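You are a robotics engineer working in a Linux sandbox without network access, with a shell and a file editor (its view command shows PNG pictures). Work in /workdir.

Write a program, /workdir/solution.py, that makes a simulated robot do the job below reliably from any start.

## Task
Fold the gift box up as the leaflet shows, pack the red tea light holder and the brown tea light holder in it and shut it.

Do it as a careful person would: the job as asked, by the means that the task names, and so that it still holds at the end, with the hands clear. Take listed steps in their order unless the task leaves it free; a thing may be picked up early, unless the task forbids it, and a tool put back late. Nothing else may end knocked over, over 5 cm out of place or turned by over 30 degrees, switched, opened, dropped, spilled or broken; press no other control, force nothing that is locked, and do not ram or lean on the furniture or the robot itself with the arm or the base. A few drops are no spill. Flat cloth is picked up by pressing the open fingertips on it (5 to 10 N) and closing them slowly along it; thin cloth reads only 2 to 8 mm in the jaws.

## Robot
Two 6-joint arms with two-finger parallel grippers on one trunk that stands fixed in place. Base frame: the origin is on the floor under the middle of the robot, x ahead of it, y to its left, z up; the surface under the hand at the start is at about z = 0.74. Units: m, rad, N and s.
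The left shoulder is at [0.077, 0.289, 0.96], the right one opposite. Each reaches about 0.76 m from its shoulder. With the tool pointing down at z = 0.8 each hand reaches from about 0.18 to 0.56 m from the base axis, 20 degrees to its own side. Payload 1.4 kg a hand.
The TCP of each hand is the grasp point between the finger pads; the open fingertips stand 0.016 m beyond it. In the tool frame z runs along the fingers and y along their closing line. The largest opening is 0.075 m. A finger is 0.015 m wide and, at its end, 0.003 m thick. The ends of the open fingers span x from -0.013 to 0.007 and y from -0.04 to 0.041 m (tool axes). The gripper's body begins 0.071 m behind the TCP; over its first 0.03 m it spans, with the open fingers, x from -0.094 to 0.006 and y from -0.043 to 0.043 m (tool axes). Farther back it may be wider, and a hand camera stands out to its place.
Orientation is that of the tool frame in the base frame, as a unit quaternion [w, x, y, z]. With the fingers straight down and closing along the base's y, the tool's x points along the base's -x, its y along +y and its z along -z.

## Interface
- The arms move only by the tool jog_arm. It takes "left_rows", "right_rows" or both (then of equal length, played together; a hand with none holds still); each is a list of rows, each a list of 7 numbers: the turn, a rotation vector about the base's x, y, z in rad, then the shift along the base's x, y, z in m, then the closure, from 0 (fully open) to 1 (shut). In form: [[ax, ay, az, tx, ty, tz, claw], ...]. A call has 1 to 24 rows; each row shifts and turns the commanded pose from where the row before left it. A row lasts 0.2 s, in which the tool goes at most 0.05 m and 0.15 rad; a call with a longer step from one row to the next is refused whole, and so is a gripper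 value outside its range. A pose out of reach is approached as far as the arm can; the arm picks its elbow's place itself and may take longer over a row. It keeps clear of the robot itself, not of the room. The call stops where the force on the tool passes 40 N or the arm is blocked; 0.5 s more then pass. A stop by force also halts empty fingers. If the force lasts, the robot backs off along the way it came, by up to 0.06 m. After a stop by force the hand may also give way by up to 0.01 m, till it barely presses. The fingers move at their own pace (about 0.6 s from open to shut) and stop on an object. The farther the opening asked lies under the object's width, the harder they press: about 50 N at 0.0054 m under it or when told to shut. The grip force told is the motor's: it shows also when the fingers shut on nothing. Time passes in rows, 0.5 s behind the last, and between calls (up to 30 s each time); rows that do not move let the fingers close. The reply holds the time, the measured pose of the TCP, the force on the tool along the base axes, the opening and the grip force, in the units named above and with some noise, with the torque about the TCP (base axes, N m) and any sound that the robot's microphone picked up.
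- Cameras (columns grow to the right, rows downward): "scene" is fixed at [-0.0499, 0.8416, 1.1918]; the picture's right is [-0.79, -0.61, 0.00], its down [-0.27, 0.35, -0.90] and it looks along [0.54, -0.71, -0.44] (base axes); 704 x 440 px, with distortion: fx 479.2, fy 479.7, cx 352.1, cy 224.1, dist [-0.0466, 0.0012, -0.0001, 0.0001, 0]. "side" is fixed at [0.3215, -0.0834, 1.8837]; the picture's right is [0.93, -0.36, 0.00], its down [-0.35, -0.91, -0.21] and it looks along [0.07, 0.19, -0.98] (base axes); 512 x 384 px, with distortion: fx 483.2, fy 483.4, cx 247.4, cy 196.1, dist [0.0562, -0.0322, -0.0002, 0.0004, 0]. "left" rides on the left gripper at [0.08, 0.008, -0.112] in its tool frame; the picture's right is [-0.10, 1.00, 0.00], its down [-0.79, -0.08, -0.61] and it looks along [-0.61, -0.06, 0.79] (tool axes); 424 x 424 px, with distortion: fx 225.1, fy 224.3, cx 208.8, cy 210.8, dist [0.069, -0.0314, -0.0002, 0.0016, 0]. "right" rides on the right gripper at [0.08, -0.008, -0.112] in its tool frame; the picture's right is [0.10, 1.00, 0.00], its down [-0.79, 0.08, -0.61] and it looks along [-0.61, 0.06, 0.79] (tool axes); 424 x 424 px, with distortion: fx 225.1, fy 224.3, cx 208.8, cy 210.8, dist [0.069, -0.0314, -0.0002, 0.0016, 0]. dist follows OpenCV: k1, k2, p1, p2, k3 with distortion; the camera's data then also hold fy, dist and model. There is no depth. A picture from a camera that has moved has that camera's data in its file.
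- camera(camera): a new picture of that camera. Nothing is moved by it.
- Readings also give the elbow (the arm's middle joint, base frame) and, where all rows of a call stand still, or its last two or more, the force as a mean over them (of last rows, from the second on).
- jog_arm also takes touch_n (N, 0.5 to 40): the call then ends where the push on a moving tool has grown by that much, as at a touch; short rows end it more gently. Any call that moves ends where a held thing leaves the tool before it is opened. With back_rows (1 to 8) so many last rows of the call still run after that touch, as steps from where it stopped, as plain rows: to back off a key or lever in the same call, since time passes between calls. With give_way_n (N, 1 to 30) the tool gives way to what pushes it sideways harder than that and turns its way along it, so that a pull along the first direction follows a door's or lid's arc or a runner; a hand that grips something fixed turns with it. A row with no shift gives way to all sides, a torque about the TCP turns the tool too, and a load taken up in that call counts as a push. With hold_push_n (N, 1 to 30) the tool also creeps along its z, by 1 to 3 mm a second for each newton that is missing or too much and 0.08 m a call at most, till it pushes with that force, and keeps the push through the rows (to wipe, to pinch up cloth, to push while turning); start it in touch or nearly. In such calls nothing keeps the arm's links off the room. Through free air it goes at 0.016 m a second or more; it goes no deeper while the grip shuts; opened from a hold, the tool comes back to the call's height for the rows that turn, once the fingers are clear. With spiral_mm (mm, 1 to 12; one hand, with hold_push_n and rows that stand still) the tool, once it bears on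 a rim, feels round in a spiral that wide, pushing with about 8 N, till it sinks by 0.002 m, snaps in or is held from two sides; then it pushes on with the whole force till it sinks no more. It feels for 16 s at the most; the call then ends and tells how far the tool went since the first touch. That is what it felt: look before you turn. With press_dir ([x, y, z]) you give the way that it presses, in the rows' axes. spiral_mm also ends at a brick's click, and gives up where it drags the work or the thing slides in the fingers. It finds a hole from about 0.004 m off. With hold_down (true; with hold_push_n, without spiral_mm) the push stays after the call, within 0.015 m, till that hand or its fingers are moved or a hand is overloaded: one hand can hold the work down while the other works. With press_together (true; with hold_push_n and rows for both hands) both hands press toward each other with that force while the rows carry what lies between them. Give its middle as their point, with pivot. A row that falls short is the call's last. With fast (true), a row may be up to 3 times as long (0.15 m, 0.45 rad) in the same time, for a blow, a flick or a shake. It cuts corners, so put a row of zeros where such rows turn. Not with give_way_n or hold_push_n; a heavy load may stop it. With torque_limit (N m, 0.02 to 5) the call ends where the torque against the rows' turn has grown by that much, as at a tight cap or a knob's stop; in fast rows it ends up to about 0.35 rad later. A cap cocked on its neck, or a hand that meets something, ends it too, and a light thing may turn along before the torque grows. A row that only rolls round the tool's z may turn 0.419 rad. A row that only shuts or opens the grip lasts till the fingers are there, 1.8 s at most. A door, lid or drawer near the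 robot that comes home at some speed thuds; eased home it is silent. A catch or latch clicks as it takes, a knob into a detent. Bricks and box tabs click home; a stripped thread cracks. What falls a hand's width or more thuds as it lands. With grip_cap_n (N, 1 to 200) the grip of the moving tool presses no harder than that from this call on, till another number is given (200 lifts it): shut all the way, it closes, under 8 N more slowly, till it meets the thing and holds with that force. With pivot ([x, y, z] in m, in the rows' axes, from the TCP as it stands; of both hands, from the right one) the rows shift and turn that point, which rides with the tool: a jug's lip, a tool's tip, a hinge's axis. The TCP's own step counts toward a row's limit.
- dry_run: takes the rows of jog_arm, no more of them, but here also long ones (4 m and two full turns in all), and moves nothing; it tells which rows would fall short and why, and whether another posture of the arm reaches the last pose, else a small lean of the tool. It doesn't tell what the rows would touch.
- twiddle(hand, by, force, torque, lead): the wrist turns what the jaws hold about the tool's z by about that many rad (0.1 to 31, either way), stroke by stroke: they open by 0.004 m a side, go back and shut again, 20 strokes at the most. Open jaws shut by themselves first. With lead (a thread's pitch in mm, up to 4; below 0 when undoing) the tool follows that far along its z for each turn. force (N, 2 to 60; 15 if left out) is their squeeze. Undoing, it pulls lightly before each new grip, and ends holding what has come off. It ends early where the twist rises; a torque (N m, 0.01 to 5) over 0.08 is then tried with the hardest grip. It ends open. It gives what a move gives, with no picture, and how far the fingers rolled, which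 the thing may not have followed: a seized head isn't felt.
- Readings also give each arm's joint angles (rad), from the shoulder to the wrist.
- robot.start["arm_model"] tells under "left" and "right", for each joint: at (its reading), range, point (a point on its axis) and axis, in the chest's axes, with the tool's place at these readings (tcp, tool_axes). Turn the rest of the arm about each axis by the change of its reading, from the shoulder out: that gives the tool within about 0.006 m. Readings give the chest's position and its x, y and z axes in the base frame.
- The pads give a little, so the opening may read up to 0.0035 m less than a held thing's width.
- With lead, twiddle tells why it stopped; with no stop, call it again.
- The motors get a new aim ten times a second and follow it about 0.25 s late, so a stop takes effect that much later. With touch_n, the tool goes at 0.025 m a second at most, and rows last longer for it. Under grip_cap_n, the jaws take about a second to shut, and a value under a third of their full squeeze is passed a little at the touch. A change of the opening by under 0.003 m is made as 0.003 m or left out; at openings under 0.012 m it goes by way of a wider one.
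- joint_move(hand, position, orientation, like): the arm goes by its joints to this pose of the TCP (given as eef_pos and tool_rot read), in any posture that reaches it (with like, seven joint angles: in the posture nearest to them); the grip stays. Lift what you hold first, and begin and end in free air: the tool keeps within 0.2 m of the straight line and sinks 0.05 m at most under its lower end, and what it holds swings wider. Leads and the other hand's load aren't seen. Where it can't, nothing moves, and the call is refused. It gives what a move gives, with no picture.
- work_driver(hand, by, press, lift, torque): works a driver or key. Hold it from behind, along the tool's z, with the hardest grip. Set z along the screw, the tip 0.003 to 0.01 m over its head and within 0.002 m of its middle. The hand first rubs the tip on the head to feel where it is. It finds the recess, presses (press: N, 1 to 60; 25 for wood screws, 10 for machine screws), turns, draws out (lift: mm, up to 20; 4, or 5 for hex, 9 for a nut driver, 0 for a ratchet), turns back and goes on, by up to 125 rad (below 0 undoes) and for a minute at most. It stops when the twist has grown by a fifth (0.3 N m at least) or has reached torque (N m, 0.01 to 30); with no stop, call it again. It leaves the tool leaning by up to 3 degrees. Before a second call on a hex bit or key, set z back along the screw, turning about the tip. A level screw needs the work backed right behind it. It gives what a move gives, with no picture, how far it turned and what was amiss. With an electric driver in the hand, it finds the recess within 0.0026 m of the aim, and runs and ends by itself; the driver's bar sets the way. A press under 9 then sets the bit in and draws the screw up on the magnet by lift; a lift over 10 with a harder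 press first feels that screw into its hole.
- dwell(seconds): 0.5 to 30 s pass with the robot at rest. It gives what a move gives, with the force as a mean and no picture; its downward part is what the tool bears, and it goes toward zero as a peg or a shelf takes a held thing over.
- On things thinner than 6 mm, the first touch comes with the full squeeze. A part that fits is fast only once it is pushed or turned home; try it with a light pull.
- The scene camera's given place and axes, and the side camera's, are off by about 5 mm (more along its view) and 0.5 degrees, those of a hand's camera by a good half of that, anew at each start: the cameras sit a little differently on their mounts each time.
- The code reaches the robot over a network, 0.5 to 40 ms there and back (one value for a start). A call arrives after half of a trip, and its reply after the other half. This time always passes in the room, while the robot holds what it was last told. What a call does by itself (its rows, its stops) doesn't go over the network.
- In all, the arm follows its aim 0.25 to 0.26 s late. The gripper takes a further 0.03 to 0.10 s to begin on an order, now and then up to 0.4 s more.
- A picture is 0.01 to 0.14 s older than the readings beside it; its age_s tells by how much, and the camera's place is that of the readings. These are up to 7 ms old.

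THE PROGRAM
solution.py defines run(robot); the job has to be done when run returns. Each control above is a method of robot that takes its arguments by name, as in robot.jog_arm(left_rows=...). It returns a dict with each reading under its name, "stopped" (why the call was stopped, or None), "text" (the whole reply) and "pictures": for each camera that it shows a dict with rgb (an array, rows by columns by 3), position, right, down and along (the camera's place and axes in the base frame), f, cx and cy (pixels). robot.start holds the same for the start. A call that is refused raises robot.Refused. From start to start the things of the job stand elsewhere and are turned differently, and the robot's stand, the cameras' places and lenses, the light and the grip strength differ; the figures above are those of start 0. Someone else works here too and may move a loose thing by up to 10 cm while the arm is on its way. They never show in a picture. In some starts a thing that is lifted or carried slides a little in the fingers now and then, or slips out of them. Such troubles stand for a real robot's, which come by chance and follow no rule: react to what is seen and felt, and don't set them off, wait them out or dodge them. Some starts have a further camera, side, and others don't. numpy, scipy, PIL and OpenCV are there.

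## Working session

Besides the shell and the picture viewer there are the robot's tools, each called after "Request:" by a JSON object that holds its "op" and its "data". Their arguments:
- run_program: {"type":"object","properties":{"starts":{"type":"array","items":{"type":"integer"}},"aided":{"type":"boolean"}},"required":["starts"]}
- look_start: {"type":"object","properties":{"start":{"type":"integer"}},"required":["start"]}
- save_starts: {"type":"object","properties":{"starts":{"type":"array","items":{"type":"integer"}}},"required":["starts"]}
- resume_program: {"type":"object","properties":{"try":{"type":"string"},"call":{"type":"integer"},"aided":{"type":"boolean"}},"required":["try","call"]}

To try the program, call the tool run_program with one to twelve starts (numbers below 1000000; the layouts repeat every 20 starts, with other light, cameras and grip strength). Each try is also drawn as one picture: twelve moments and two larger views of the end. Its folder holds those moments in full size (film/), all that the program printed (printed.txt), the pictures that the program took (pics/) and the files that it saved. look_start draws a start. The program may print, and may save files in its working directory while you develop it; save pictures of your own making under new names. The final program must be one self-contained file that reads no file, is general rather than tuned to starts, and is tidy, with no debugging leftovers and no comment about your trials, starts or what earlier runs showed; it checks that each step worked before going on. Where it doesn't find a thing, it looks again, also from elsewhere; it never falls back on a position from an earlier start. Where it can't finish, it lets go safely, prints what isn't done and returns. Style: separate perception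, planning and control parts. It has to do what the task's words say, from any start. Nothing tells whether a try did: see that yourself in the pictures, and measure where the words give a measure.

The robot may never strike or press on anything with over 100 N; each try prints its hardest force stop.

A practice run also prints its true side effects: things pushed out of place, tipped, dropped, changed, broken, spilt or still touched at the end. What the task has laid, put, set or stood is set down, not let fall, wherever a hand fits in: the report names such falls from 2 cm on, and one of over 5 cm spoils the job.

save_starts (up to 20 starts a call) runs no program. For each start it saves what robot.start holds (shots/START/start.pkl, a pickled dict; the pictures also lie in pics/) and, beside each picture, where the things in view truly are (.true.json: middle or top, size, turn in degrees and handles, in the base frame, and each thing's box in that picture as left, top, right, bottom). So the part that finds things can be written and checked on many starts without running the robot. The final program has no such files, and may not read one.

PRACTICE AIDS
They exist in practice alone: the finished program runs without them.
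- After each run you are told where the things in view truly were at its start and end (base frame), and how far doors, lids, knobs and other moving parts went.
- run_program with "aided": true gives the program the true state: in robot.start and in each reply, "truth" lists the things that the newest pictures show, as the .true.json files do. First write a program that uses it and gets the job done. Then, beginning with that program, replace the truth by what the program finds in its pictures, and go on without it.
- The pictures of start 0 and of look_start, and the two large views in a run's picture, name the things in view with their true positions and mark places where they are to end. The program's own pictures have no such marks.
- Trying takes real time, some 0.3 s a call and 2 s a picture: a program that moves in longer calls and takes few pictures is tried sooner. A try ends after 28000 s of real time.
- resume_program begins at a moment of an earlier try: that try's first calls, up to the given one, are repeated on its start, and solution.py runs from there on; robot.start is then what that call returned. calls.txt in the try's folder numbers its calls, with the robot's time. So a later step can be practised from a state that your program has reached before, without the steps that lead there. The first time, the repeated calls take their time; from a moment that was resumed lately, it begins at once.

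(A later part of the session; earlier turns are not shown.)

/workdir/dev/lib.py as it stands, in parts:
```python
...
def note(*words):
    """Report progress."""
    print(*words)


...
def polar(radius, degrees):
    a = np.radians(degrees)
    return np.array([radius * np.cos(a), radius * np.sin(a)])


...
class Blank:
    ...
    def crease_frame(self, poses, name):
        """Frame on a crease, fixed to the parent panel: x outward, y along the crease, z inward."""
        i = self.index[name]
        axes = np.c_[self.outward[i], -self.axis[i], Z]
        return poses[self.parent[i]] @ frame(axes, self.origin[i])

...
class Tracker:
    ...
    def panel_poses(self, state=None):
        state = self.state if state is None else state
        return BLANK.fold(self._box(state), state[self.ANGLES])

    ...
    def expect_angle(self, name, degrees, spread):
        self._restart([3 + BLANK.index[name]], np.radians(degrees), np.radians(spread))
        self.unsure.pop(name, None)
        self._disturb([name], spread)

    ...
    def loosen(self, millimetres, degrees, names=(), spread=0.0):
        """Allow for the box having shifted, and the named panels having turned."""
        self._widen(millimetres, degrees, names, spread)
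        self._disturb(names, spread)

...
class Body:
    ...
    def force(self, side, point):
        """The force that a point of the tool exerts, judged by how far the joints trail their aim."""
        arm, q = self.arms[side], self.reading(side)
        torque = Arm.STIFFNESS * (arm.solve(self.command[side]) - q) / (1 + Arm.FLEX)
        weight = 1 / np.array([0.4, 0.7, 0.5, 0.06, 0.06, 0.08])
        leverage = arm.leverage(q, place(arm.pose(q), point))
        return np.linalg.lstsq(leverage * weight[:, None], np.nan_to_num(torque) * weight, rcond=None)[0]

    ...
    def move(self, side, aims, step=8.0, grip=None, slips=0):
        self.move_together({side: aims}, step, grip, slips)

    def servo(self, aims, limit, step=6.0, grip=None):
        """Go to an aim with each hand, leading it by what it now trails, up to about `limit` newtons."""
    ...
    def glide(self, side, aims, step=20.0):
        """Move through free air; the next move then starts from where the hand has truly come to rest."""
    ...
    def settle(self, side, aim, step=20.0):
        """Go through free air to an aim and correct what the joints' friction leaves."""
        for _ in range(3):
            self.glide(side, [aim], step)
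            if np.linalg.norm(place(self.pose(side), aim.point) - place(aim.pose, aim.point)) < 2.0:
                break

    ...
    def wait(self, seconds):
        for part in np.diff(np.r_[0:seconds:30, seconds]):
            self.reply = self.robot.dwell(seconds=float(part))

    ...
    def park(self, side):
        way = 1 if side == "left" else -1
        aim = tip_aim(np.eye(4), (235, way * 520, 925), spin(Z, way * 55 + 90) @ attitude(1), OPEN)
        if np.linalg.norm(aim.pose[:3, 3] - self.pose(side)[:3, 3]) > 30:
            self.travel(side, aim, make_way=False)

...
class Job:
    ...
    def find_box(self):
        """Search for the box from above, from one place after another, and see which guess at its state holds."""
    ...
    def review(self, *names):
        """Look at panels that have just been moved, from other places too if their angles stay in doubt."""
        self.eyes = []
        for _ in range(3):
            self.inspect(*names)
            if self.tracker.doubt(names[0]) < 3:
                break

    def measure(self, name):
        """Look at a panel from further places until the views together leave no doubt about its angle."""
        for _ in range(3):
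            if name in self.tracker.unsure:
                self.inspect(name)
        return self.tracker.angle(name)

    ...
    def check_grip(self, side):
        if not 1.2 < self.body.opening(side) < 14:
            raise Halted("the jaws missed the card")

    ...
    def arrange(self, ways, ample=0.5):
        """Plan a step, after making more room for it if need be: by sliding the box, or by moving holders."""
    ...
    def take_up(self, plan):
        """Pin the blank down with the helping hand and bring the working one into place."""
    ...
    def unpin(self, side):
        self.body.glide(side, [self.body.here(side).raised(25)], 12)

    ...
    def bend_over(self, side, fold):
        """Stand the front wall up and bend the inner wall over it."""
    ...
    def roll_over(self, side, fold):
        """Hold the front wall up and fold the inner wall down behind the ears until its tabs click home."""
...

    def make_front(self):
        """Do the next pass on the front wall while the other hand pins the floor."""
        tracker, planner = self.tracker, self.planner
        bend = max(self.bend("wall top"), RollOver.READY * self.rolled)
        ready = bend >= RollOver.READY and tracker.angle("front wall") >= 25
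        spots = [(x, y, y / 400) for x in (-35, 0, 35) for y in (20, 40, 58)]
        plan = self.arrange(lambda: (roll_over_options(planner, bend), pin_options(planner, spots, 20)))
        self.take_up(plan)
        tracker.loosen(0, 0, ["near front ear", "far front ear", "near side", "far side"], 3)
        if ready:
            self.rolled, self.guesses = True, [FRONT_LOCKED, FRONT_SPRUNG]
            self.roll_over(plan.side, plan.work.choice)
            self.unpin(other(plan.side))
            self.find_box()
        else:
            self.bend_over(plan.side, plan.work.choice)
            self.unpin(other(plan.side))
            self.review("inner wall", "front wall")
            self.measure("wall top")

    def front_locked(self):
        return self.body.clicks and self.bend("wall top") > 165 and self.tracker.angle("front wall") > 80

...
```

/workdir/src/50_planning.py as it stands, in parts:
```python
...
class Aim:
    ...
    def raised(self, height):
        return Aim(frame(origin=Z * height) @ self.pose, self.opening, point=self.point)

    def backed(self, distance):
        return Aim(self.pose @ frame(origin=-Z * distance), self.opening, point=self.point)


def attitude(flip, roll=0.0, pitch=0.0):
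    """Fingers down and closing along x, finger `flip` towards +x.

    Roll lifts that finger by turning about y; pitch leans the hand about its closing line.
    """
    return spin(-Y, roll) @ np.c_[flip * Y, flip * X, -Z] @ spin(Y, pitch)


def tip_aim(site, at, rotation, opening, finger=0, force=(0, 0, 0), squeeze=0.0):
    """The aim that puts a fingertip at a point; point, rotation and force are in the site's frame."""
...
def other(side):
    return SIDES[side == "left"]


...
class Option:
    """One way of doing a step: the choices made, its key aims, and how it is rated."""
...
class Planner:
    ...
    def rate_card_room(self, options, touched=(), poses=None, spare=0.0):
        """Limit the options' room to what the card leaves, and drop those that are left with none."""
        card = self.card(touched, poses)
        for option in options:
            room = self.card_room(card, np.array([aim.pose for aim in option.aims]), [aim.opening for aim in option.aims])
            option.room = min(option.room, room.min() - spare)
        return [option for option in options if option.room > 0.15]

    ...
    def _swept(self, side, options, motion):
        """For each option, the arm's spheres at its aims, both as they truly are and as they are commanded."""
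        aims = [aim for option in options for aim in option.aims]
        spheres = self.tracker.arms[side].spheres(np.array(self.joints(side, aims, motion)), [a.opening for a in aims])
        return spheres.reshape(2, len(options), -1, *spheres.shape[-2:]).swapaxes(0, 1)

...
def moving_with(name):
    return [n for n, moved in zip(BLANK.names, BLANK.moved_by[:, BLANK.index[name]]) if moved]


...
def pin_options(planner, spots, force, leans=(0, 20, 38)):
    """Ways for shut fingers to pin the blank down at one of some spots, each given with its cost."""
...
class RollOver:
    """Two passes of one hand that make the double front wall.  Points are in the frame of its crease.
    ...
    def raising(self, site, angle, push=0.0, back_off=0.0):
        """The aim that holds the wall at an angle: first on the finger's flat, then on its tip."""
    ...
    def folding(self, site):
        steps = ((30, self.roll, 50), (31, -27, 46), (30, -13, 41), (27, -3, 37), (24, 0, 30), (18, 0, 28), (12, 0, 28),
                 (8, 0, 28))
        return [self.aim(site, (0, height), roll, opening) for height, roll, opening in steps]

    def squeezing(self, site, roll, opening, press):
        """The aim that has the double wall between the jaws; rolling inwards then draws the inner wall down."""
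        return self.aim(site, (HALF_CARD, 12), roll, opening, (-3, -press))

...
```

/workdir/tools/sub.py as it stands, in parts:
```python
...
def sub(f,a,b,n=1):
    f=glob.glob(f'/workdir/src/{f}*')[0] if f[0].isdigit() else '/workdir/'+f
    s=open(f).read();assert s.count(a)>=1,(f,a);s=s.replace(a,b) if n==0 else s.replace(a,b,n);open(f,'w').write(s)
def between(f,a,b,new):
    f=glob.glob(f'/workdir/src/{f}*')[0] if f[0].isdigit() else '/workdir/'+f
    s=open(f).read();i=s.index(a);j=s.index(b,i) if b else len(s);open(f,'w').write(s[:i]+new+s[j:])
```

```bash
cd /workdir && sed -n 298,340p src/70_job.py; grep -n "^class \|^def " src/50_planning.py; sed -n '/^class RollOver/,/^class Pinch/p' src/50_planning.py
```

```text
            self.twist(plan.side, twist, hold * (twist.limit == goal))
            self.unpin(other(plan.side))
            self.review(name)
            if twist.limit == goal:
                goal += np.clip(((low + high) / 2 - tracker.angle(name)) / 0.7, 0, 12)

        def done():
            return self.measure(name) >= low

        self.persist(done, attempt, 6)

    def bend_over(self, side, fold):
        """Stand the front wall up and bend the inner wall over it."""
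        body, tracker = self.body, self.tracker
        where = self.site("front wall"), tracker.angle("front wall"), self.bend("wall top")
        clear, touching = fold.approach(*where)
        body.settle(side, clear.backed(30))
        body.settle(side, clear, 8)
        note("start")
        body.move(side, [touching], 5)
        note("under")
        tracker.expect_angles({"front wall": (48, 12), "wall top": (65, 15), "inner wall": (12, 6)})
        tracker.loosen(3, 1)
        for aim in fold.sweep(*where):
            body.servo({side: aim}, 11, 5)
            note("swept")
        body.wait(20)
        body.glide(side, [aim.raised(30), aim.raised(95)], 12)

    def roll_over(self, side, fold):
        """Hold the front wall up and fold the inner wall down behind the ears until its tabs click home."""
        body, tracker = self.body, self.tracker
        site, start = self.site("front wall"), tracker.angle("front wall")
        first = fold.raising(site, start, back_off=10)
        body.settle(side, first.backed(30))
        body.settle(side, first, 8)
        note("start")
        tracker.expect_angle("front wall", 45, 15)
        tracker.loosen(3, 1, ["wall top", "inner wall"], 8)
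        for angle in [*np.linspace(start, 93, 7)[1:], 93]:
            body.servo({side: fold.raising(site, angle)}, 10, 4)
            note("raised", angle)
        for aim in fold.folding(site):
8:class Aim:
26:def attitude(flip, roll=0.0, pitch=0.0):
34:def tip_aim(site, at, rotation, opening, finger=0, force=(0, 0, 0), squeeze=0.0):
43:def leaning(leans, yaws=8, ways=8):
50:def body_clearance(centres):
58:def arm_clearance(centres, others):
66:def other(side):
71:class Option:
81:class Plan:
90:class Planner:
229:class Stroke:
287:def moving_with(name):
291:def stroke_options(planner, name, setbacks=(), press=20.0):
304:def pin_options(planner, spots, force, leans=(0, 20, 38)):
314:class Twist:
336:def twist_options(planner, name, goal):
348:class RollOver:
415:def roll_over_options(planner, bend):
433:class Pinch:
448:def pinch_options(planner):
460:def part_way(box, motion, share):
468:def relocation(planner, works, helps, to_beat):
503:def posed(tracker, **angles):
512:class Swing:
537:def swing_options(planner):
553:class Straddle:
581:def straddle_options(planner):
592:class Tuck:
620:def tuck_options(planner):
631:class Grasp:
649:def grasp_options(planner, spots, pitch, opening, yaws=24):
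659:def carry_plan(planner, foot, spots):
676:def box_spots(tracker, packed):
683:def distances_from_box(tracker, points, motion=np.eye(4)):
690:def table_spots(planner, motion=np.eye(4)):
698:def viewing_options(target, distances=(450, 410, 370), leans=(0, 12, 24)):
709:def inspection_plan(planner, names, lenses, hands, tried):
class RollOver:
    """Two passes of one hand that make the double front wall.  Points are in the frame of its crease.

    In the first, the outer finger goes under the inner wall, stands the front wall up by it and bends
    it over.  In the second, that finger holds the front wall up while the inner one folds the inner
    wall down, and both squeeze.
    """

    flip: int
    pitch: float
    along: float
    roll: float

    READY = 68.0

    def aim(self, site, tip, roll, opening, force=(0, 0)):
        """The aim that has the outer fingertip at a point."""
        return tip_aim(site, (tip[0], self.along, tip[1]), attitude(self.flip, roll, self.pitch), opening,
                       self.flip, (force[0], 0, force[1]))

    def bending(self, site, wall, bend, lever=36.0, push=0.0, back_off=0.0):
        """The aim with the outer fingertip on the inner wall, at these angles of the front wall and of the fold."""
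        tip = polar(48.2, wall) + polar(lever, wall + bend) + polar(HALF_CARD + back_off, wall + bend - 90)
        roll = np.interp(bend, (85, 135), (self.roll, -10))
        return self.aim(site, np.maximum(tip, (-99, 1.5)), roll, 66 - lever, polar(push, wall + bend + 90))

    def approach(self, site, wall, bend):
        """Aims from free air to the inner wall; while that lies low they lead in under its edge."""
        x, z = polar(48.2, wall) + polar(52, wall + bend)
        if z > 40:
            return [self.bending(site, wall, bend, back_off=distance) for distance in (18, 4)]
        return [self.aim(site, (x + offset, max(z - 20, 1.5)), self.roll, 30) for offset in (14, -9)]

    def sweep(self, site, wall, bend):
        """Aims that stand the front wall up and bend the inner wall over.

        The fold is begun with the front wall backed by the sides.  That wall is then drawn back, which
        leaves the sides free to come upright as the fold meets the ears.
        """
        turns = [(wall, bend + 10, 36), (92, bend + 10, 36), (92, max(75, bend + 10), 32), (81, 100, 32), (84, 138, 36)]
        steps = [step for *ends, count in zip(turns, turns[1:], (9, 5, 5, 6)) for step in np.linspace(*ends, count)[1:]]
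        return [self.bending(site, *step) for step in steps + steps[-1:]]

    def raising(self, site, angle, push=0.0, back_off=0.0):
        """The aim that holds the wall at an angle: first on the finger's flat, then on its tip."""
        slope = self.roll + 90
        if angle < slope:
            tip = polar(50.5, angle + 3) - 18 * polar(1, slope)
        else:
            tip = polar(np.interp(angle, (slope, 90), (33, 30)), angle) + polar(HALF_CARD, angle - 90)
        opening = np.interp(angle, (60, 95), (OPEN, 58))
        return self.aim(site, np.maximum(tip + (back_off, 0), (0, 2)), self.roll, opening, polar(push, angle + 90))

    def folding(self, site):
        steps = ((30, self.roll, 50), (31, -27, 46), (30, -13, 41), (27, -3, 37), (24, 0, 30), (18, 0, 28), (12, 0, 28),
                 (8, 0, 28))
        return [self.aim(site, (0, height), roll, opening) for height, roll, opening in steps]

    def squeezing(self, site, roll, opening, press):
        """The aim that has the double wall between the jaws; rolling inwards then draws the inner wall down."""
        return self.aim(site, (HALF_CARD, 12), roll, opening, (-3, -press))

    def pressing(self, site, middle, press):
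        """The aim with the shut fingertips on top of the double wall."""
        return self.aim(site, (middle, 50.5), 0, 0.0, (0, -press))


def roll_over_options(planner, bend):
    """Ways to make the front wall; if the fold is not yet bent far, they have room for both passes."""
    site = BLANK.crease_frame(planner.tracker.panel_poses(), "front wall")
    wall, options = planner.tracker.angle("front wall"), []
    for flip, pitch, along, roll in product((1, -1), (0, -12, 12, -24, 24), (20, 0, 40), (-42, -36)):
        fold = RollOver(flip, pitch, along * flip, roll)
        first = fold.raising(site, max(wall, 30), back_off=10)
        aims = [first.raised(70), first.backed(30), first, fold.raising(site, 90, 8), *fold.folding(site)[2::2],
                fold.squeezing(site, 5, 9, 12)]
        if bend < RollOver.READY or wall < 25:
            first = fold.approach(site, wall, bend)[0]
            aims = [first.raised(70), first.backed(30), first, fold.bending(site, 92, 30, 36, 5),
                    fold.bending(site, 92, 75, 32, 8), *aims[3:]]
        options.append(Option(fold, aims, abs(pitch) / 100 + abs(along - 20) / 400 + (roll + 42) / 40))
    return planner.rate_card_room(options, moving_with("front wall") + ["near front ear", "far front ear"])


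@dataclass
class Pinch:
```

```bash
cd /workdir && cat src/60_control.py; cat dev/res.py dev/harness.py; cat tools/f tools/k tools/s
```

```text
# ======================================================================================
# Control
# ======================================================================================

class Halted(Exception):
    """The robot stopped a move or could not follow it."""


class Body:
    """Moves the arms to aims and takes pictures, keeping the tracker in step."""

    def __init__(self, robot):
        self.robot, self.reply = robot, robot.start
        self.arms = {side: Arm(robot.start["arm_model"][side], robot.start["chest position"]) for side in SIDES}
        self.tracker = Tracker(self.arms)
        self.planner = Planner(self.tracker)
        self.command = {side: self.read_pose(side) for side in SIDES}
        self.wanted_opening = {side: OPEN for side in SIDES}
        self.mount_shifts = {side: [] for side in SIDES}
        self.table_colours = {side: [] for side in SIDES}
        self.lenses = {}
        self.holding = {}
        self.clicks = 0

    def read_pose(self, side):
        w, x, y, z = self.reply[side + "_tool_rot"]
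        return frame(Rotation.from_quat([x, y, z, w]).as_matrix(), 1000 * np.array(self.reply[side + "_eef_pos"]))

    def reading(self, side):
        """The joint angles as read, less what the links give under the present load."""
        q, aimed = self.arms[side].solve(np.array([self.read_pose(side), self.command[side]]))
        if np.isnan(q).any():
            return np.array(self.reply[side + "_joint angles"])[Arm.JOINTS]
        return q - Arm.FLEX * np.nan_to_num(aimed - q)

    def opening(self, side):
        return 1000 * self.reply[side + "_gripper_width"]

    def pose(self, side):
        return self.tracker.hand_pose(side, self.reading(side))

    def here(self, side):
        return Aim(self.pose(side), self.wanted_opening[side])

    def force(self, side, point):
        """The force that a point of the tool exerts, judged by how far the joints trail their aim."""
        arm, q = self.arms[side], self.reading(side)
        torque = Arm.STIFFNESS * (arm.solve(self.command[side]) - q) / (1 + Arm.FLEX)
        weight = 1 / np.array([0.4, 0.7, 0.5, 0.06, 0.06, 0.08])
        leverage = arm.leverage(q, place(arm.pose(q), point))
        return np.linalg.lstsq(leverage * weight[:, None], np.nan_to_num(torque) * weight, rcond=None)[0]

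    def _rows(self, paths, step):
        """Rows that take each hand through its aims, in step with the other hand.

        Also gives the commanded poses before and after the rows, and the aim that each row is heading for.
        """
        goals = {side: self.arms[side].pose(self.planner.joints(side, aims)[1]) for side, aims in paths.items()}
        if np.isnan(list(goals.values())).any():
            raise Halted("an aim is out of reach")
        rows, commands, heading_for = {side: [] for side in paths}, {side: [self.command[side]] for side in paths}, []
        for k in range(len(next(iter(paths.values())))):
            ways = {side: way_between(commands[side][-1], goals[side][k]) for side in paths}
            count = 1 + int(max(max(np.linalg.norm(way[:3]) / 0.14, np.linalg.norm(way[3:]) / step)
                                for way in ways.values()))
            heading_for += [k] * count
            for side, aims in paths.items():
                start, opening = commands[side][-1], aims[k - 1].opening if k else self.wanted_opening[side]
                for share in np.arange(1, count + 1) / count:
                    closure = np.clip(1 - (opening + share * (aims[k].opening - opening)) / OPEN, 0, 1)
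                    rows[side].append(np.r_[ways[side] / np.repeat([count, 1000 * count], 3), closure].tolist())
                    commands[side].append(blend(start, goals[side][k], share))
        return rows, commands, heading_for

    def _fall_short(self, last_rows, report):
        """Work out where the commands stand after a row, given by its two ends, was not followed to its end."""
        short = 1000 * float((re.findall(r"short by ([\d.]+) m", report) or [0])[0])
        for side, (start, end) in last_rows.items():
            self.command[side] = blend(end, start, min(short / (np.linalg.norm(end[:3, 3] - start[:3, 3]) + 0.1), 1))

    def move_together(self, paths, step=8.0, grip=None, slips=0):
        """Take hands through their aims, by at most `step` a row, with the grip limited to `grip` newtons.

        Card that folds between the jaws feels like a thing slipping out; so many `slips` are passed over.
        """
        rows, commands, heading_for = self._rows(paths, step)
        options = {} if grip is None else {"grip_cap_n": grip}
        for first in range(0, len(heading_for), 24):
            self.reply = self.robot.jog_arm(**{side + "_rows": rows[side][first:first + 24] for side in rows}, **options)
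            self.clicks += self.reply.get("heard", "").count("click")
            trouble = self.reply["stopped"] or next((v for k, v in self.reply.items() if "reach" in k), "")
            row = min(first + int((re.findall(r"row (\d+)", trouble) or [24])[0]), len(heading_for)) - 1
            for side in paths:
                self.command[side], self.wanted_opening[side] = commands[side][row + 1], OPEN * (1 - rows[side][row][6])
            if self.reply["stopped"]:
                self.command = {side: self.read_pose(side) for side in SIDES}
            elif trouble:
                self._fall_short({side: commands[side][row:row + 2] for side in paths}, trouble)
            if slips and "left the tool" in trouble:
                note("slip", row)
                for side in set(self.holding) - set(paths):
                    self.move(side, [self.holding[side]])
                return self.move_together({side: aims[heading_for[row]:] for side, aims in paths.items()},
                                          step, grip, slips - 1)
            if trouble:
                raise Halted(trouble)
        self.holding.update({side: aims[-1] for side, aims in paths.items()})

    def move(self, side, aims, step=8.0, grip=None, slips=0):
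        self.move_together({side: aims}, step, grip, slips)

    def servo(self, aims, limit, step=6.0, grip=None):
        """Go to an aim with each hand, leading it by what it now trails, up to about `limit` newtons."""
        paths = {}
        for side, aim in aims.items():
            arm, reading = self.arms[side], self.reading(side)
            most = limit * np.linalg.norm(arm.leverage(reading, place(arm.pose(reading), aim.point)), axis=1)
            lead = np.clip(arm.solve(self.command[side]) - reading, -most / Arm.STIFFNESS, most / Arm.STIFFNESS)
            pose = self.tracker.hand_pose(side, self.tracker.joints_for(side, aim.pose)[1] + lead)
            paths[side] = [Aim(pose, aim.opening, point=aim.point)]
        self.move_together(paths, step, grip, slips=5)

    def glide(self, side, aims, step=20.0):
        """Move through free air; the next move then starts from where the hand has truly come to rest."""
        try:
            self.move(side, aims, step)
        except Halted:
            self.planner.missed[side].append(aims[-1].pose)
            raise
        self.command[side] = self.read_pose(side)
        del self.holding[side]

    def settle(self, side, aim, step=20.0):
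        """Go through free air to an aim and correct what the joints' friction leaves."""
        for _ in range(3):
            self.glide(side, [aim], step)
            if np.linalg.norm(place(self.pose(side), aim.point) - place(aim.pose, aim.point)) < 2.0:
                break

    def rise(self, side, ahead=0.0, height=75.0):
        """Lift a hand until its fingertips are that high above the table, first going so far away from the trunk."""
        here = self.here(side).moved(frame(origin=X * ahead))
        lowest = carry(here.pose, fingertip(np.array([-1, 1]), self.opening(side)))[:, 2].min()
        if ahead or lowest < TABLE + height - 8:
            self.glide(side, [here.raised(4)] * (ahead > 0) + [here.raised(max(TABLE + height - lowest, 4))])

    def _route(self, side, aim):
        second, arm = other(side), self.arms[other(side)]
        joints = np.array([self.reading(second), arm.solve(self.command[second])])
        spheres = arm.spheres(np.where(np.isnan(joints), joints[0], joints), self.opening(second))
        opening = max(aim.opening, self.opening(side))
        return self.planner.route(side, self.reading(side), aim, opening, spheres.reshape(-1, 3))

    def travel(self, side, aim, make_way=True):
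        """Go through free air to an aim, if need be after sending the other arm out of the way."""
        for attempt in range(3):
            try:
                self.rise(side, 15 * attempt)
                route, room = self._route(side, aim)
                if make_way and (room < 0.6 or attempt):
                    self.park(other(side))
                    route, room = self._route(side, aim)
                if room > 0:
                    return self.glide(side, route, 45.0)
            except Halted:
                pass
        raise Halted("no free way")

    def wait(self, seconds):
        for part in np.diff(np.r_[0:seconds:30, seconds]):
            self.reply = self.robot.dwell(seconds=float(part))

    def place_view(self, view):
        """Give a view the best pose now known for it."""
        if self.mount_shifts[view.side]:
            view.mount = frame(origin=np.median(self.mount_shifts[view.side], 0)) @ view.given_mount
        view.pose = self.tracker.camera_pose(view)

    def view(self, side):
        """A new picture from a hand's camera."""
        picture, second = self.robot.camera(camera=side)["pictures"][side], other(side)
        view = HandView(picture, side, self.reading(side), self.read_pose(side))
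        shifts, colours = self.mount_shifts[side], self.table_colours[side]
        if self.opening(side) > OPEN - 0.5 and len(shifts) < 7 and self.pose(side)[2, 3] > TABLE + 50:
            shifts += [shift for shift in [mount_shift(view)] if shift is not None]
        self.place_view(view)
        view.hide_own_hand(self.opening(side))
        if side not in self.lenses:
            self.lenses[side] = deepcopy(view)
        true = self.reading(second) + self.tracker.state[Tracker.OFFSETS[second]]
        view.hide_spheres(self.arms[second].spheres(true, self.opening(second)), SPHERE_RADII)
        if len(colours) < 5:
            colours.append(view.table_colour())
        view.classify(np.median(colours, 0))
        return view

    def view_of(self, target, sides=SIDES, **where):
        """A picture of a point of the table from above."""
        options = self.planner.rate_card_room(viewing_options(np.array(target, float), **where), spare=2)
        plan = self.planner.choose(options, sides=sides)
        if plan.side is None:
            raise Halted("no place to look from")
        self.travel(plan.side, plan.work.aims[0])
        return self.view(plan.side)

    def park(self, side):
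        way = 1 if side == "left" else -1
        aim = tip_aim(np.eye(4), (235, way * 520, 925), spin(Z, way * 55 + 90) @ attitude(1), OPEN)
        if np.linalg.norm(aim.pose[:3, 3] - self.pose(side)[:3, 3]) > 30:
            self.travel(side, aim, make_way=False)

    def let_go(self, side):
        """Ease a hand off whatever it touches, open it a little and lift it clear."""
        for attempt in range(4):
            with suppress(Halted):
                loose = Aim(self.pose(side), min(max(self.opening(side) + 12, self.wanted_opening[side]), OPEN))
                self.glide(side, [loose] * 4 + [loose.backed(12)] * (attempt == 0), 8)
                self.rise(side, 10 * attempt)
                return self.glide(side, [Aim(self.pose(side), OPEN)] * 3)
import sys,glob;sys.path.insert(0,'/workdir/dev')
from harness import *
def resume(robot,first,last,runs='069_*'):
    """picks the checkpoint whose clock matches"""
    t=robot.start['clock']
    for f in glob.glob(f'/workdir/runs/{runs}/out.txt'):
        for l in open(f):
            w=l.split()
            if '=== MARK' in l and abs(float(w[5])-t)<1.01:
                ck=f.split('/')[3]+f'/ck{w[0]}.pkl'
                j=pickle.load(open('/workdir/runs/'+ck,'rb'))[0]
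                if np.allclose(j.body.reply['left_eef_pos'],robot.start['left_eef_pos'],atol=.003): return drive(robot,ck,first,last) if first else begin(robot,ck)
    raise ValueError('no checkpoint')
"""dev wrapper: logs calls, truth, overlays; checkpoints for resume"""
import pickle,time,traceback,os,sys
from viz import *
import lib
np.set_printoptions(precision=1,suppress=True,linewidth=200)
class Rec:
    def __init__(s,robot,n=0):
        s.robot=robot;s.start=robot.start;s.Refused=robot.Refused;s.n=n;s.truth={};s.box=None;s.extra=[];s.seen(robot.start)
    def seen(s,r):
        s.fresh=tangles(r.get('truth'));s.truth.update(s.fresh)
        for t in r.get('truth') or []:
            if t['name']=='gift box': s.box=(round(t['centre'][0]*1000),round(t['centre'][1]*1000),round(t['centre'][2]*1000)-741,t['yaw'],t['tilt'])
        std={'stopped','text','clock','truth','pictures','chest position','chest axes','taken','arm_model'}
        s.extra+=[(s.n,k,v) for k,v in r.items() if k not in std and not k.startswith(('left_','right_')) and 'joints allow' not in k and 'head pan' not in k]
    def __getattr__(s,name):
        f=getattr(s.robot,name)
        def g(**k):
            s.n+=1;r=f(**k);s.seen(r);return r
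        return g
class H:
    job=None;rec=None;out=None;last='left';looks=[];verbose=False;cheat=False
def p(*a): print(*a,file=H.out,flush=True)
def fmt(a): return f'{a:.1f}' if isinstance(a,(float,np.floating)) else str(a.round(1)) if isinstance(a,np.ndarray) else str(a)
def status():
    b=H.job.body;s=H.last;T=b.tracker;pt=getattr(H,'pt',fingertip(0,0.))
    M=inverse(T.box)@b.pose(s);F=T.box[:3,:3].T@b.force(s,pt);ex=H.rec.extra;H.rec.extra=[]
    return f"{s[0]} {fmt(place(M,pt))} F{F.round().astype(int)} f{np.linalg.norm(b.reply[s+'_wrist_force']):.0f} w{b.opening(s):.0f} g{b.reply[s+'_grasp_force']:.0f} | "+' '.join(f'{SH[k]}{v:.0f}'+'?'*(k not in H.rec.fresh) for k,v in H.rec.truth.items() if abs(v)>1.5 and (H.watch is None or SH[k] in H.watch))+(f' {ex}'[:150] if ex and 'stops so far' not in str(ex) and 'stopped' not in str(ex) else '')
H.watch=None
def note(*w): p(H.rec.n,*map(fmt,w),'|',status())
lib.note=note
_move=Body.move_together
def move(self,paths,*a,**k):
    H.last=list(paths)[-1];H.pt=paths[H.last][-1].point;H.pts={**getattr(H,'pts',{}),**{s:v[-1].point for s,v in paths.items()}}
    self.__dict__.setdefault('clicks',0)
    try:_move(self,paths,*a,**k)
    except Halted as e: note('HALT',e);raise
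    if H.verbose: note('.')
Body.move_together=move
_obs=Tracker.observe
def observe(self,view,search=0.):
    side,reading=view.side,view.reading
    before=(self.state.copy(),self.covariance.copy(),dict(self.correction));h0=inverse(self.box)@self.hand_pose(side,reading);vague=list(self.unsure)
    if H.cheat:
        for n,v in H.rec.fresh.items(): self.expect_angle(n,v,.5)
        if H.rec.box and np.hypot(*(self.state[:2]-H.rec.box[:2]))>28: search=max(search,50)
    ok=_obs(self,view,search);h1=inverse(self.box)@self.hand_pose(side,reading);H.last=side
    cv2.imwrite(f'look{H.rec.n:03d}.jpg',overlay(view,self.panel_poses()))
    tr=H.rec.truth
    H.looks.append((H.rec.n,side,view.data,np.packbits(view.usable),reading,view.mount,before,dict(tr),H.rec.box,search,np.median(H.job.body.table_colours[side],0),set(H.rec.fresh)))
    e=np.r_[self.state[:2],np.degrees(self.state[2])]-np.array(H.rec.box or (0,)*5)[[0,1,3]]
    p(H.rec.n,'  look',side[0],f'q{self.quality:.2f}/{overlap(view,self.panel_poses()):.2f} j{(h1[:3,3]-h0[:3,3]).round().astype(int)}',' '.join(f'{SH[n]}={self.angle(n):.0f}{"~"*(n in self.unsure)}({tr.get(n,np.nan):.0f}{"?"*(n not in H.rec.fresh)})' for n in BLANK.names[1:] if n in vague or n in self.unsure or (n in H.rec.fresh and abs(self.angle(n)-tr[n])>4)),'err',e.round().astype(int))
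    return ok
Tracker.observe=observe
def mark(tag):
    b=H.job.body;r=b.robot;b.robot=None;rep=b.reply;b.reply={k:v for k,v in rep.items() if k!='pictures'}
    b.tracker.recent=[];pickle.dump((H.job,H.rec.n,H.rec.truth),open(f'ck{H.rec.n}.pkl','wb'));b.robot=r;b.reply=rep
    p(H.rec.n,'=== MARK',tag,'t',round(rep['clock']),' '.join(f'{SH[k]}{v:.0f}' for k,v in H.rec.truth.items() if abs(v)>1.5),H.rec.box)
def begin(robot,ck=None):
    H.out=open('out.txt','w');H.rec=Rec(robot)
    if ck:
        H.job,H.rec.n,tr=pickle.load(open('/workdir/runs/'+ck,'rb'));H.job.body.robot=H.rec;H.job.body.__dict__.setdefault('holding',{});H.job.body.tracker.__dict__.setdefault('unsure',{});H.job.body.tracker.recent=[];H.job.__dict__.setdefault('guesses',[{}]);H.job.__dict__.setdefault('rolled',False);H.job.planner.__dict__.setdefault('missed',{'left':[],'right':[]});H.rec.truth={**tr,**H.rec.truth}
    else: H.job=Job(H.rec)
    return H.job
def guarded(f):
    def run(robot):
        t=time.time()
        try: f(robot)
        except BaseException: p(traceback.format_exc()[-1500:])
        p('wall',round(time.time()-t),'clock',H.job.body.reply['clock'],'n',H.rec.n)
        pickle.dump(H.looks,open('looks.pkl','wb'))
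    return run
def snap(cam='scene'): 
    r=H.rec.camera(camera=cam);cv2.imwrite(f'snap{H.rec.n:03d}.jpg',r['pictures'][cam]['rgb'][...,::-1])
def both(*w):
    b=H.job.body;T=b.tracker;x,y,_,yaw,tilt=H.rec.box;B=frame(spin(Z,yaw),(x,y,741.5));o=[]
    for s in SIDES:
        pt=H.pts.get(s,fingertip(0,0.));o.append(f"{s[0]}{place(inverse(B)@b.pose(s),pt).round().astype(int)} F{(B[:3,:3].T@b.force(s,pt)).round().astype(int)} w{b.opening(s):.0f}")
    p(H.rec.n,*map(fmt,w),*o,' '.join(f'{SH[k]}{v:.0f}'+'?'*(k not in H.rec.fresh) for k,v in H.rec.truth.items() if SH[k] in 'B D LW RW P'.split()),H.rec.box)
lib.both=both
TAGS='survey S1 S2 T E1 E2 E3 E4 R W1 W2 P B H1 H2 D'.split()+['x']*9
def drive(robot,ck=None,first=None,last=None):
    j=ck if isinstance(ck,Job) else begin(robot,ck);on=first is None
    try:
        for tag,(_,step) in zip(TAGS,j.steps()):
            on=on or tag==first
            if not on: continue
            step();mark(tag)
            if tag==last: break
    except (Unfinished,Halted) as e: p('UNFINISHED',e);mark('fail')
    snap()
    return j
#!/bin/bash
# f [RUN] : compact log showing only the front wall's angles
R=${1:-$(ls /workdir/runs | tail -1)}
sed -E 's/ (RB|LB|RW|LW|B|D|P)[0-9-]+\??\b\??//g; s/\?//g; s/ F\[0 0 0\]//; s/; the commanded.*one//; s/ f[0-9]+ w/ w/' /workdir/runs/$R/out.txt | cut -c1-${W:-120}
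#!/bin/bash
# k [RUN] [from] [to] : shorter log of the last run, without the finished walls
R=${1:-$(ls /workdir/runs | tail -1)}; [ "$R" = - ] && R=$(ls /workdir/runs | tail -1)
W=400 /workdir/tools/l $R $2 $3 | sed -E 's/ [LR][BF]?(8[0-9]|9[0-2])\??\b//g; s/\? / /g; s/\?//g; s/; the commanded pose is now the measured one//; s/\(the readings are from after the stop\)//; s/stopped in //; s/ F\[0 0 0\]//; s/length=[0-9.]*, //;' | cut -c1-${W:-150}
#!/bin/bash
# s RUN.. : marks and hitches only
for R in "$@"; do echo "## $R"; grep -E "MARK|HITCH|UNFIN|Error|wall [0-9]" /workdir/runs/$R/out.txt | sed -E 's/=== MARK ([A-Za-z0-9]+) t ([0-9]+).*/\1/; s/ \|.*//; s/; the commanded.*//; s/\(the readings.*//; s/stopped in //' | cut -c1-${W:-90} | tr '\n' ';'; echo; done
```

```bash
cd /workdir && sed -n 1,228p src/50_planning.py | sed -n '8,42p;88,190p'; cat tools/sub.py
```

```text
class Aim:
    """A pose of a hand, its opening, and the force that it exerts at a point of the tool."""

    pose: np.ndarray
    opening: float
    force: np.ndarray = field(default_factory=lambda: np.zeros(3))
    point: np.ndarray = field(default_factory=lambda: fingertip(0, 0.0))

    def moved(self, motion):
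        return Aim(motion @ self.pose, self.opening, rotate(motion[:3, :3], self.force), self.point)

    def raised(self, height):
        return Aim(frame(origin=Z * height) @ self.pose, self.opening, point=self.point)

    def backed(self, distance):
        return Aim(self.pose @ frame(origin=-Z * distance), self.opening, point=self.point)


def attitude(flip, roll=0.0, pitch=0.0):
    """Fingers down and closing along x, finger `flip` towards +x.

    Roll lifts that finger by turning about y; pitch leans the hand about its closing line.
    """
    return spin(-Y, roll) @ np.c_[flip * Y, flip * X, -Z] @ spin(Y, pitch)


def tip_aim(site, at, rotation, opening, finger=0, force=(0, 0, 0), squeeze=0.0):
    """The aim that puts a fingertip at a point; point, rotation and force are in the site's frame."""
    point = fingertip(finger, opening)
    point[0] = 4.0 if rotation[2, 0] < 0.05 else -3.0
    local = Aim(frame(rotation, at - rotate(rotation, point)), max(opening - squeeze, 0.0),
                np.array(force, float), point)
    return local.moved(site)




class Planner:
    """Rates aims by how much room the arm has there: 1 is ample, 0 just touches a limit."""

    def __init__(self, tracker):
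        self.tracker, self.room = tracker, Room()
        self.missed = {side: [] for side in SIDES}

    def joints(self, side, aims, motions=np.eye(4)):
        """True and commanded joint angles for the aims, carried along by each of the motions."""
        motions = motions[..., None, :, :]
        poses = motions @ np.array([aim.pose for aim in aims])
        forces = rotate(motions[..., :3, :3], [aim.force for aim in aims])
        true, reading = self.tracker.joints_for(side, poses)
        return true, reading + self.tracker.arms[side].lead(true, place(poses, [aim.point for aim in aims]), forces)

    def room_at(self, side, true, commanded, openings):
        arm = self.tracker.arms[side]
        room = (np.minimum(arm.margin(commanded), arm.margin(true)) - 0.03) / 0.12
        fit = room > 0
        openings = np.broadcast_to(openings, room.shape)[fit]
        guard = (body_clearance(arm.spheres(commanded[fit], openings)) - 4) / 20
        things = (self.room.clearance(arm.spheres(true[fit], openings)) - SPHERE_RADII).min(-1) / 15
        room[fit] = np.minimum(room[fit], np.minimum(guard, things))
        return np.minimum(room, 1.0)

    def card(self, touched=(), poses=None):
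        """A search tree of points on the raised panels, but for the named ones."""
        poses = self.tracker.panel_poses() if poses is None else poses
        panels = np.r_[BLANK.face_panel, BLANK.edge_panel]
        points = place(poses[panels], np.r_[BLANK.face_point, BLANK.edge_point])
        kept = ~np.isin(panels, [BLANK.index[name] for name in touched]) & (points[:, 2] > TABLE + 8)
        return cKDTree(np.r_[points[kept], np.zeros((1, 3))])

    @staticmethod
    def card_room(card, poses, openings):
        """Room between the hand and the table or the card."""
        centres = carry(poses, hand_spheres(openings))
        radii = SPHERE_RADII[:centres.shape[-2]]
        room = np.minimum((centres[..., 2] - radii - TABLE)[..., radii > 10].min(-1),
                          (card.query(centres, distance_upper_bound=60)[0] - radii).min(-1))
        return (room + 2) / 8

    def rate_card_room(self, options, touched=(), poses=None, spare=0.0):
        """Limit the options' room to what the card leaves, and drop those that are left with none."""
        card = self.card(touched, poses)
        for option in options:
            room = self.card_room(card, np.array([aim.pose for aim in option.aims]), [aim.opening for aim in option.aims])
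            option.room = min(option.room, room.min() - spare)
        return [option for option in options if option.room > 0.15]

    def merits(self, side, options, motions=np.eye(4)):
        """For each motion of the box and each option, the least room along its aims less its cost."""
        aims = [aim for option in options for aim in option.aims]
        room = self.room_at(side, *self.joints(side, aims, motions), [aim.opening for aim in aims])
        tips = np.array([carry(aim.pose, fingertip([-1, 1], aim.opening)) for aim in aims])
        inside = place(motions[..., None, None, :, :], tips)[..., 0].min(-1) - self.room.front
        room = np.where([aim.force[2] < -5 for aim in aims], np.minimum(room, inside / 20 - 0.2), room)
        starts = np.cumsum([0] + [len(option.aims) for option in options[:-1]])
        room = np.minimum(np.minimum.reduceat(room, starts, -1), [option.room for option in options])
        costs = np.maximum.reduceat(self._misgivings(side, aims, motions), starts, -1) + [option.cost for option in options]
        return np.where(room > 0.15, room - costs, -np.inf)

    def _misgivings(self, side, aims, motions):
        """A cost for aims that are like those which this hand has failed to reach through free air."""
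        poses = motions[..., None, :, :] @ np.array([aim.pose for aim in aims])
        unlike = [np.linalg.norm((poses - pose) / (1, 1, 1, 100), axis=(-2, -1)) for pose in self.missed[side]]
        return 0.3 * np.maximum(1 - np.reshape(unlike, (-1, *poses.shape[:-2])), 0).sum(0)

    def _swept(self, side, options, motion):
        """For each option, the arm's spheres at its aims, both as they truly are and as they are commanded."""
        aims = [aim for option in options for aim in option.aims]
        spheres = self.tracker.arms[side].spheres(np.array(self.joints(side, aims, motion)), [a.opening for a in aims])
        return spheres.reshape(2, len(options), -1, *spheres.shape[-2:]).swapaxes(0, 1)

    def choose(self, works, helps=None, motion=np.eye(4), sides=SIDES, to_beat=-np.inf):
        """The best plan for the box as it stands, or as it would stand after a motion."""
        best = Plan(to_beat)
        for side in sides if works and helps != [] else ():
            merits = self.merits(side, works, motion)
            if helps is None:
                best = max(best, Plan(merits.max(), side, works[merits.argmax()]), key=lambda plan: plan.merit)
                continue
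            help_merits = self.merits(other(side), helps, motion)
            ranked = [k for k in np.argsort(-help_merits)[:120] if help_merits[k] > best.merit]
            if not ranked or merits.max() <= best.merit:
                continue
            helpers = self._swept(other(side), [helps[k] for k in ranked], motion)
            for i in np.argsort(-merits)[:25]:
                if merits[i] <= best.merit:
                    break
                worker = self._swept(side, [works[i]], motion)[0]
                apart = arm_clearance(worker[:, :, None], helpers[:, :, None]).min((1, 2, 3))
                together = np.minimum(merits[i], help_merits[ranked]) - np.maximum(1 - apart / 50, 0)
                together[apart < 15] = -np.inf
                if together.max() > best.merit:
                    best = Plan(together.max(), side, works[i], helps[ranked[together.argmax()]])
        return best

    def still_fits(self, plan, name):
        """Whether a stroke that was planned earlier still has room."""
        site = BLANK.crease_frame(self.tracker.panel_poses(), name)
import glob
def sub(f,a,b,n=1):
    f=glob.glob(f'/workdir/src/{f}*')[0] if f[0].isdigit() else '/workdir/'+f
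    s=open(f).read();assert s.count(a)>=1,(f,a);s=s.replace(a,b) if n==0 else s.replace(a,b,n);open(f,'w').write(s)
def between(f,a,b,new):
    f=glob.glob(f'/workdir/src/{f}*')[0] if f[0].isdigit() else '/workdir/'+f
    s=open(f).read();i=s.index(a);j=s.index(b,i) if b else len(s);open(f,'w').write(s[:i]+new+s[j:])
```

```bash
cd /workdir && cp -r src src_087 && sed -n 68,88p src/50_planning.py && cat > /tmp/e.py <<'EOF'
from sub import *
between('50','class RollOver:','    def raising(self','''class RollOver:
    """Two passes of one hand that make the double front wall.  Points are in the frame of its crease.

    In the first, the outer finger goes under the inner wall and lifts the front wall by it.  The jaws
    then clamp the wall top and the inner wall together, so that only the outer of their two creases
    is broken; the inner one keeps its spring, which later drives the tabs into their slots.  In the
    second pass the outer finger holds the front wall up while the inner one folds the inner wall
    down, and both squeeze.
    """

    flip: int
    pitch: float
    along: float
    roll: float
    turn: float = 0.0

    READY = 55.0
    PINCH = 28.0

    def aim(self, site, tip, roll, opening, force=(0, 0)):
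        """The aim that has the outer fingertip at a point."""
        return tip_aim(site, (tip[0], self.along, tip[1]), attitude(self.flip, roll, self.pitch), opening,
                       self.flip, (force[0], 0, force[1]))

    def lifting(self, site, wall, bend, push=0.0, back_off=0.0):
        """The aim with the outer fingertip on the inner wall, at these angles of the front wall and of the fold."""
        tip = polar(48.2, wall) + polar(36, wall + bend) + polar(HALF_CARD + back_off, wall + bend - 90)
        return self.aim(site, np.maximum(tip, (-99, 1.5)), self.roll, 30, polar(push, wall + bend + 90))

    def approach(self, site, wall, bend):
        """Aims from free air to the inner wall; while that lies low they lead in under its edge."""
        x, z = polar(48.2, wall) + polar(52, wall + bend)
        if z > 40:
            return [self.lifting(site, wall, bend, back_off=distance) for distance in (18, 4)]
        return [self.aim(site, (x + offset, max(z - 20, 1.5)), self.roll, 30) for offset in (14, -9)]

    def clamping(self, site, wall, roll, opening, depth=2.0, press=0.0):
        """The aim with the jaws on the wall top and the inner wall, their tips so far beyond its crease."""
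        tip = polar(48.2, wall) - polar(depth, roll + 90) + polar(min(opening, HALF_CARD), roll)
        return self.aim(site, tip, roll, opening, (0, -press))

    def creasing(self, site):
        """Aims that turn the clamped wall top over while the front wall is laid low."""
        return [self.clamping(site, wall, roll, 0, depth, 5)
                for wall, roll, depth in np.linspace((self.PINCH, self.roll, 2), (8, self.turn, -2), 12)]

''')
between('50','def roll_over_options','@dataclass\nclass Pinch','''def front_options(planner, aims_of, turns=(0,)):
    site, options = BLANK.crease_frame(planner.tracker.panel_poses(), "front wall"), []
    for flip, pitch, along, roll, turn in product((1, -1), (0, -12, 12, -24, 24), (20, 0, 40), (-42, -36), turns):
        fold = RollOver(flip, pitch, along * flip, roll, turn)
        cost = abs(pitch) / 100 + abs(along - 20) / 400 + (roll + 42) / 40 + (turns[0] - turn) / 30
        options.append(Option(fold, aims_of(fold, site), cost, alone=2 * (turn > 0)))
    return planner.rate_card_room(options, moving_with("front wall") + ["near front ear", "far front ear"])


def crease_options(planner, wall, bend):
    def aims_of(fold, site):
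        first = fold.approach(site, wall, bend)[0]
        return [first.raised(70), first.backed(30), first, fold.lifting(site, 55, 25, 3),
                fold.clamping(site, fold.PINCH, fold.roll, 24), *fold.creasing(site)[5::6]]

    return front_options(planner, aims_of, (30, 22))


def roll_over_options(planner, wall):
    def aims_of(fold, site):
        first = fold.raising(site, wall, back_off=10)
        return [first.raised(70), first.backed(30), first, fold.raising(site, 90, 8), *fold.folding(site)[2::2],
                fold.squeezing(site, 5, 9, 12)]

    return front_options(planner, aims_of)


''')
sub('50','''                worker = self._swept(side, [works[i]], motion)[0]
''','''                worker = self._swept(side, [works[i]], motion)[0, :, :len(works[i].aims) - works[i].alone]
''')
between('70','    def bend_over(self','    def roll_over(self','''    def crease_top(self, side, fold):
        """Lift the front wall by the inner wall, clamp that together with the wall top and turn both over."""
        body, tracker, site = self.body, self.tracker, self.site("front wall")
        wall, bend = tracker.angle("front wall"), self.bend("wall top")
        clear, touching = fold.approach(site, wall, bend)
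        body.settle(side, clear.backed(30))
        body.settle(side, clear, 8)
        note("start")
        body.move(side, [touching], 5)
        note("under")
        tracker.expect_angle("front wall", 22, 8)
        tracker.loosen(3, 1, ["wall top", "inner wall"], 6)
        for angle in np.linspace(wall, max(wall, 55), 6)[1:]:
            body.servo({side: fold.lifting(site, angle, bend + 10)}, 11, 5)
        note("lifted")
        body.wait(8)
        for depth in (-36, -22, -8, 2, 2, 2):
            body.servo({side: fold.clamping(site, fold.PINCH, fold.roll, 24, depth)}, 6)
            note("in", depth)
        body.move(side, [fold.clamping(site, fold.PINCH, fold.roll, 0)] * 7, grip=30)
        note("clamped")
        self.check_grip(side)
        self.unpin(other(side))
        body.park(other(side))
        tracker.expect_angle("wall top", 66, 8)
        tracker.loosen(6, 2)
        for aims in np.reshape(fold.creasing(site), (4, 3)):
            body.move(side, list(aims), 12, slips=2)
            note("turned")
        body.wait(30)
        free = fold.clamping(site, 20, 0, 30, -2)
        body.move(side, [fold.clamping(site, 20, 0, 0, -2)], 12)
        note("back")
        body.glide(side, [free, free, free, free.backed(70)], 12)

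''')
between('70','    def make_front(self','    def front_locked','''    def make_front(self):
        """Do the next pass on the front wall while the other hand pins the floor."""
        tracker, planner = self.tracker, self.planner
        wall, bend = tracker.angle("front wall"), self.bend("wall top")
        ready = self.rolled or bend >= RollOver.READY
        spots = [(x, y, y / 400) for x in (-35, 0, 35) for y in (20, 40, 58)]
        plan = self.arrange(lambda: (roll_over_options(planner, wall) if ready else crease_options(planner, wall, bend),
                                     pin_options(planner, spots, 20)))
        self.take_up(plan)
        tracker.loosen(0, 0, ["near front ear", "far front ear", "near side", "far side"], 3)
        if ready:
            self.rolled, self.guesses = True, [FRONT_LOCKED, FRONT_SPRUNG]
            self.roll_over(plan.side, plan.work.choice)
            self.unpin(other(plan.side))
            self.find_box()
        else:
            self.crease_top(plan.side, plan.work.choice)
            self.review("inner wall", "front wall")
            self.measure("wall top")

''')
EOF
PYTHONPATH=tools python3 /tmp/e.py
```

```text
@dataclass
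class Option:
    """One way of doing a step: the choices made, its key aims, and how it is rated."""

    choice: object
    aims: list
    cost: float = 0.0
    room: float = 1.0


@dataclass
class Plan:
    """Which hand works in which way, how the other one helps, and the merit of that."""

    merit: float = -np.inf
    side: str = None
    work: Option = None
    help: Option = None
```

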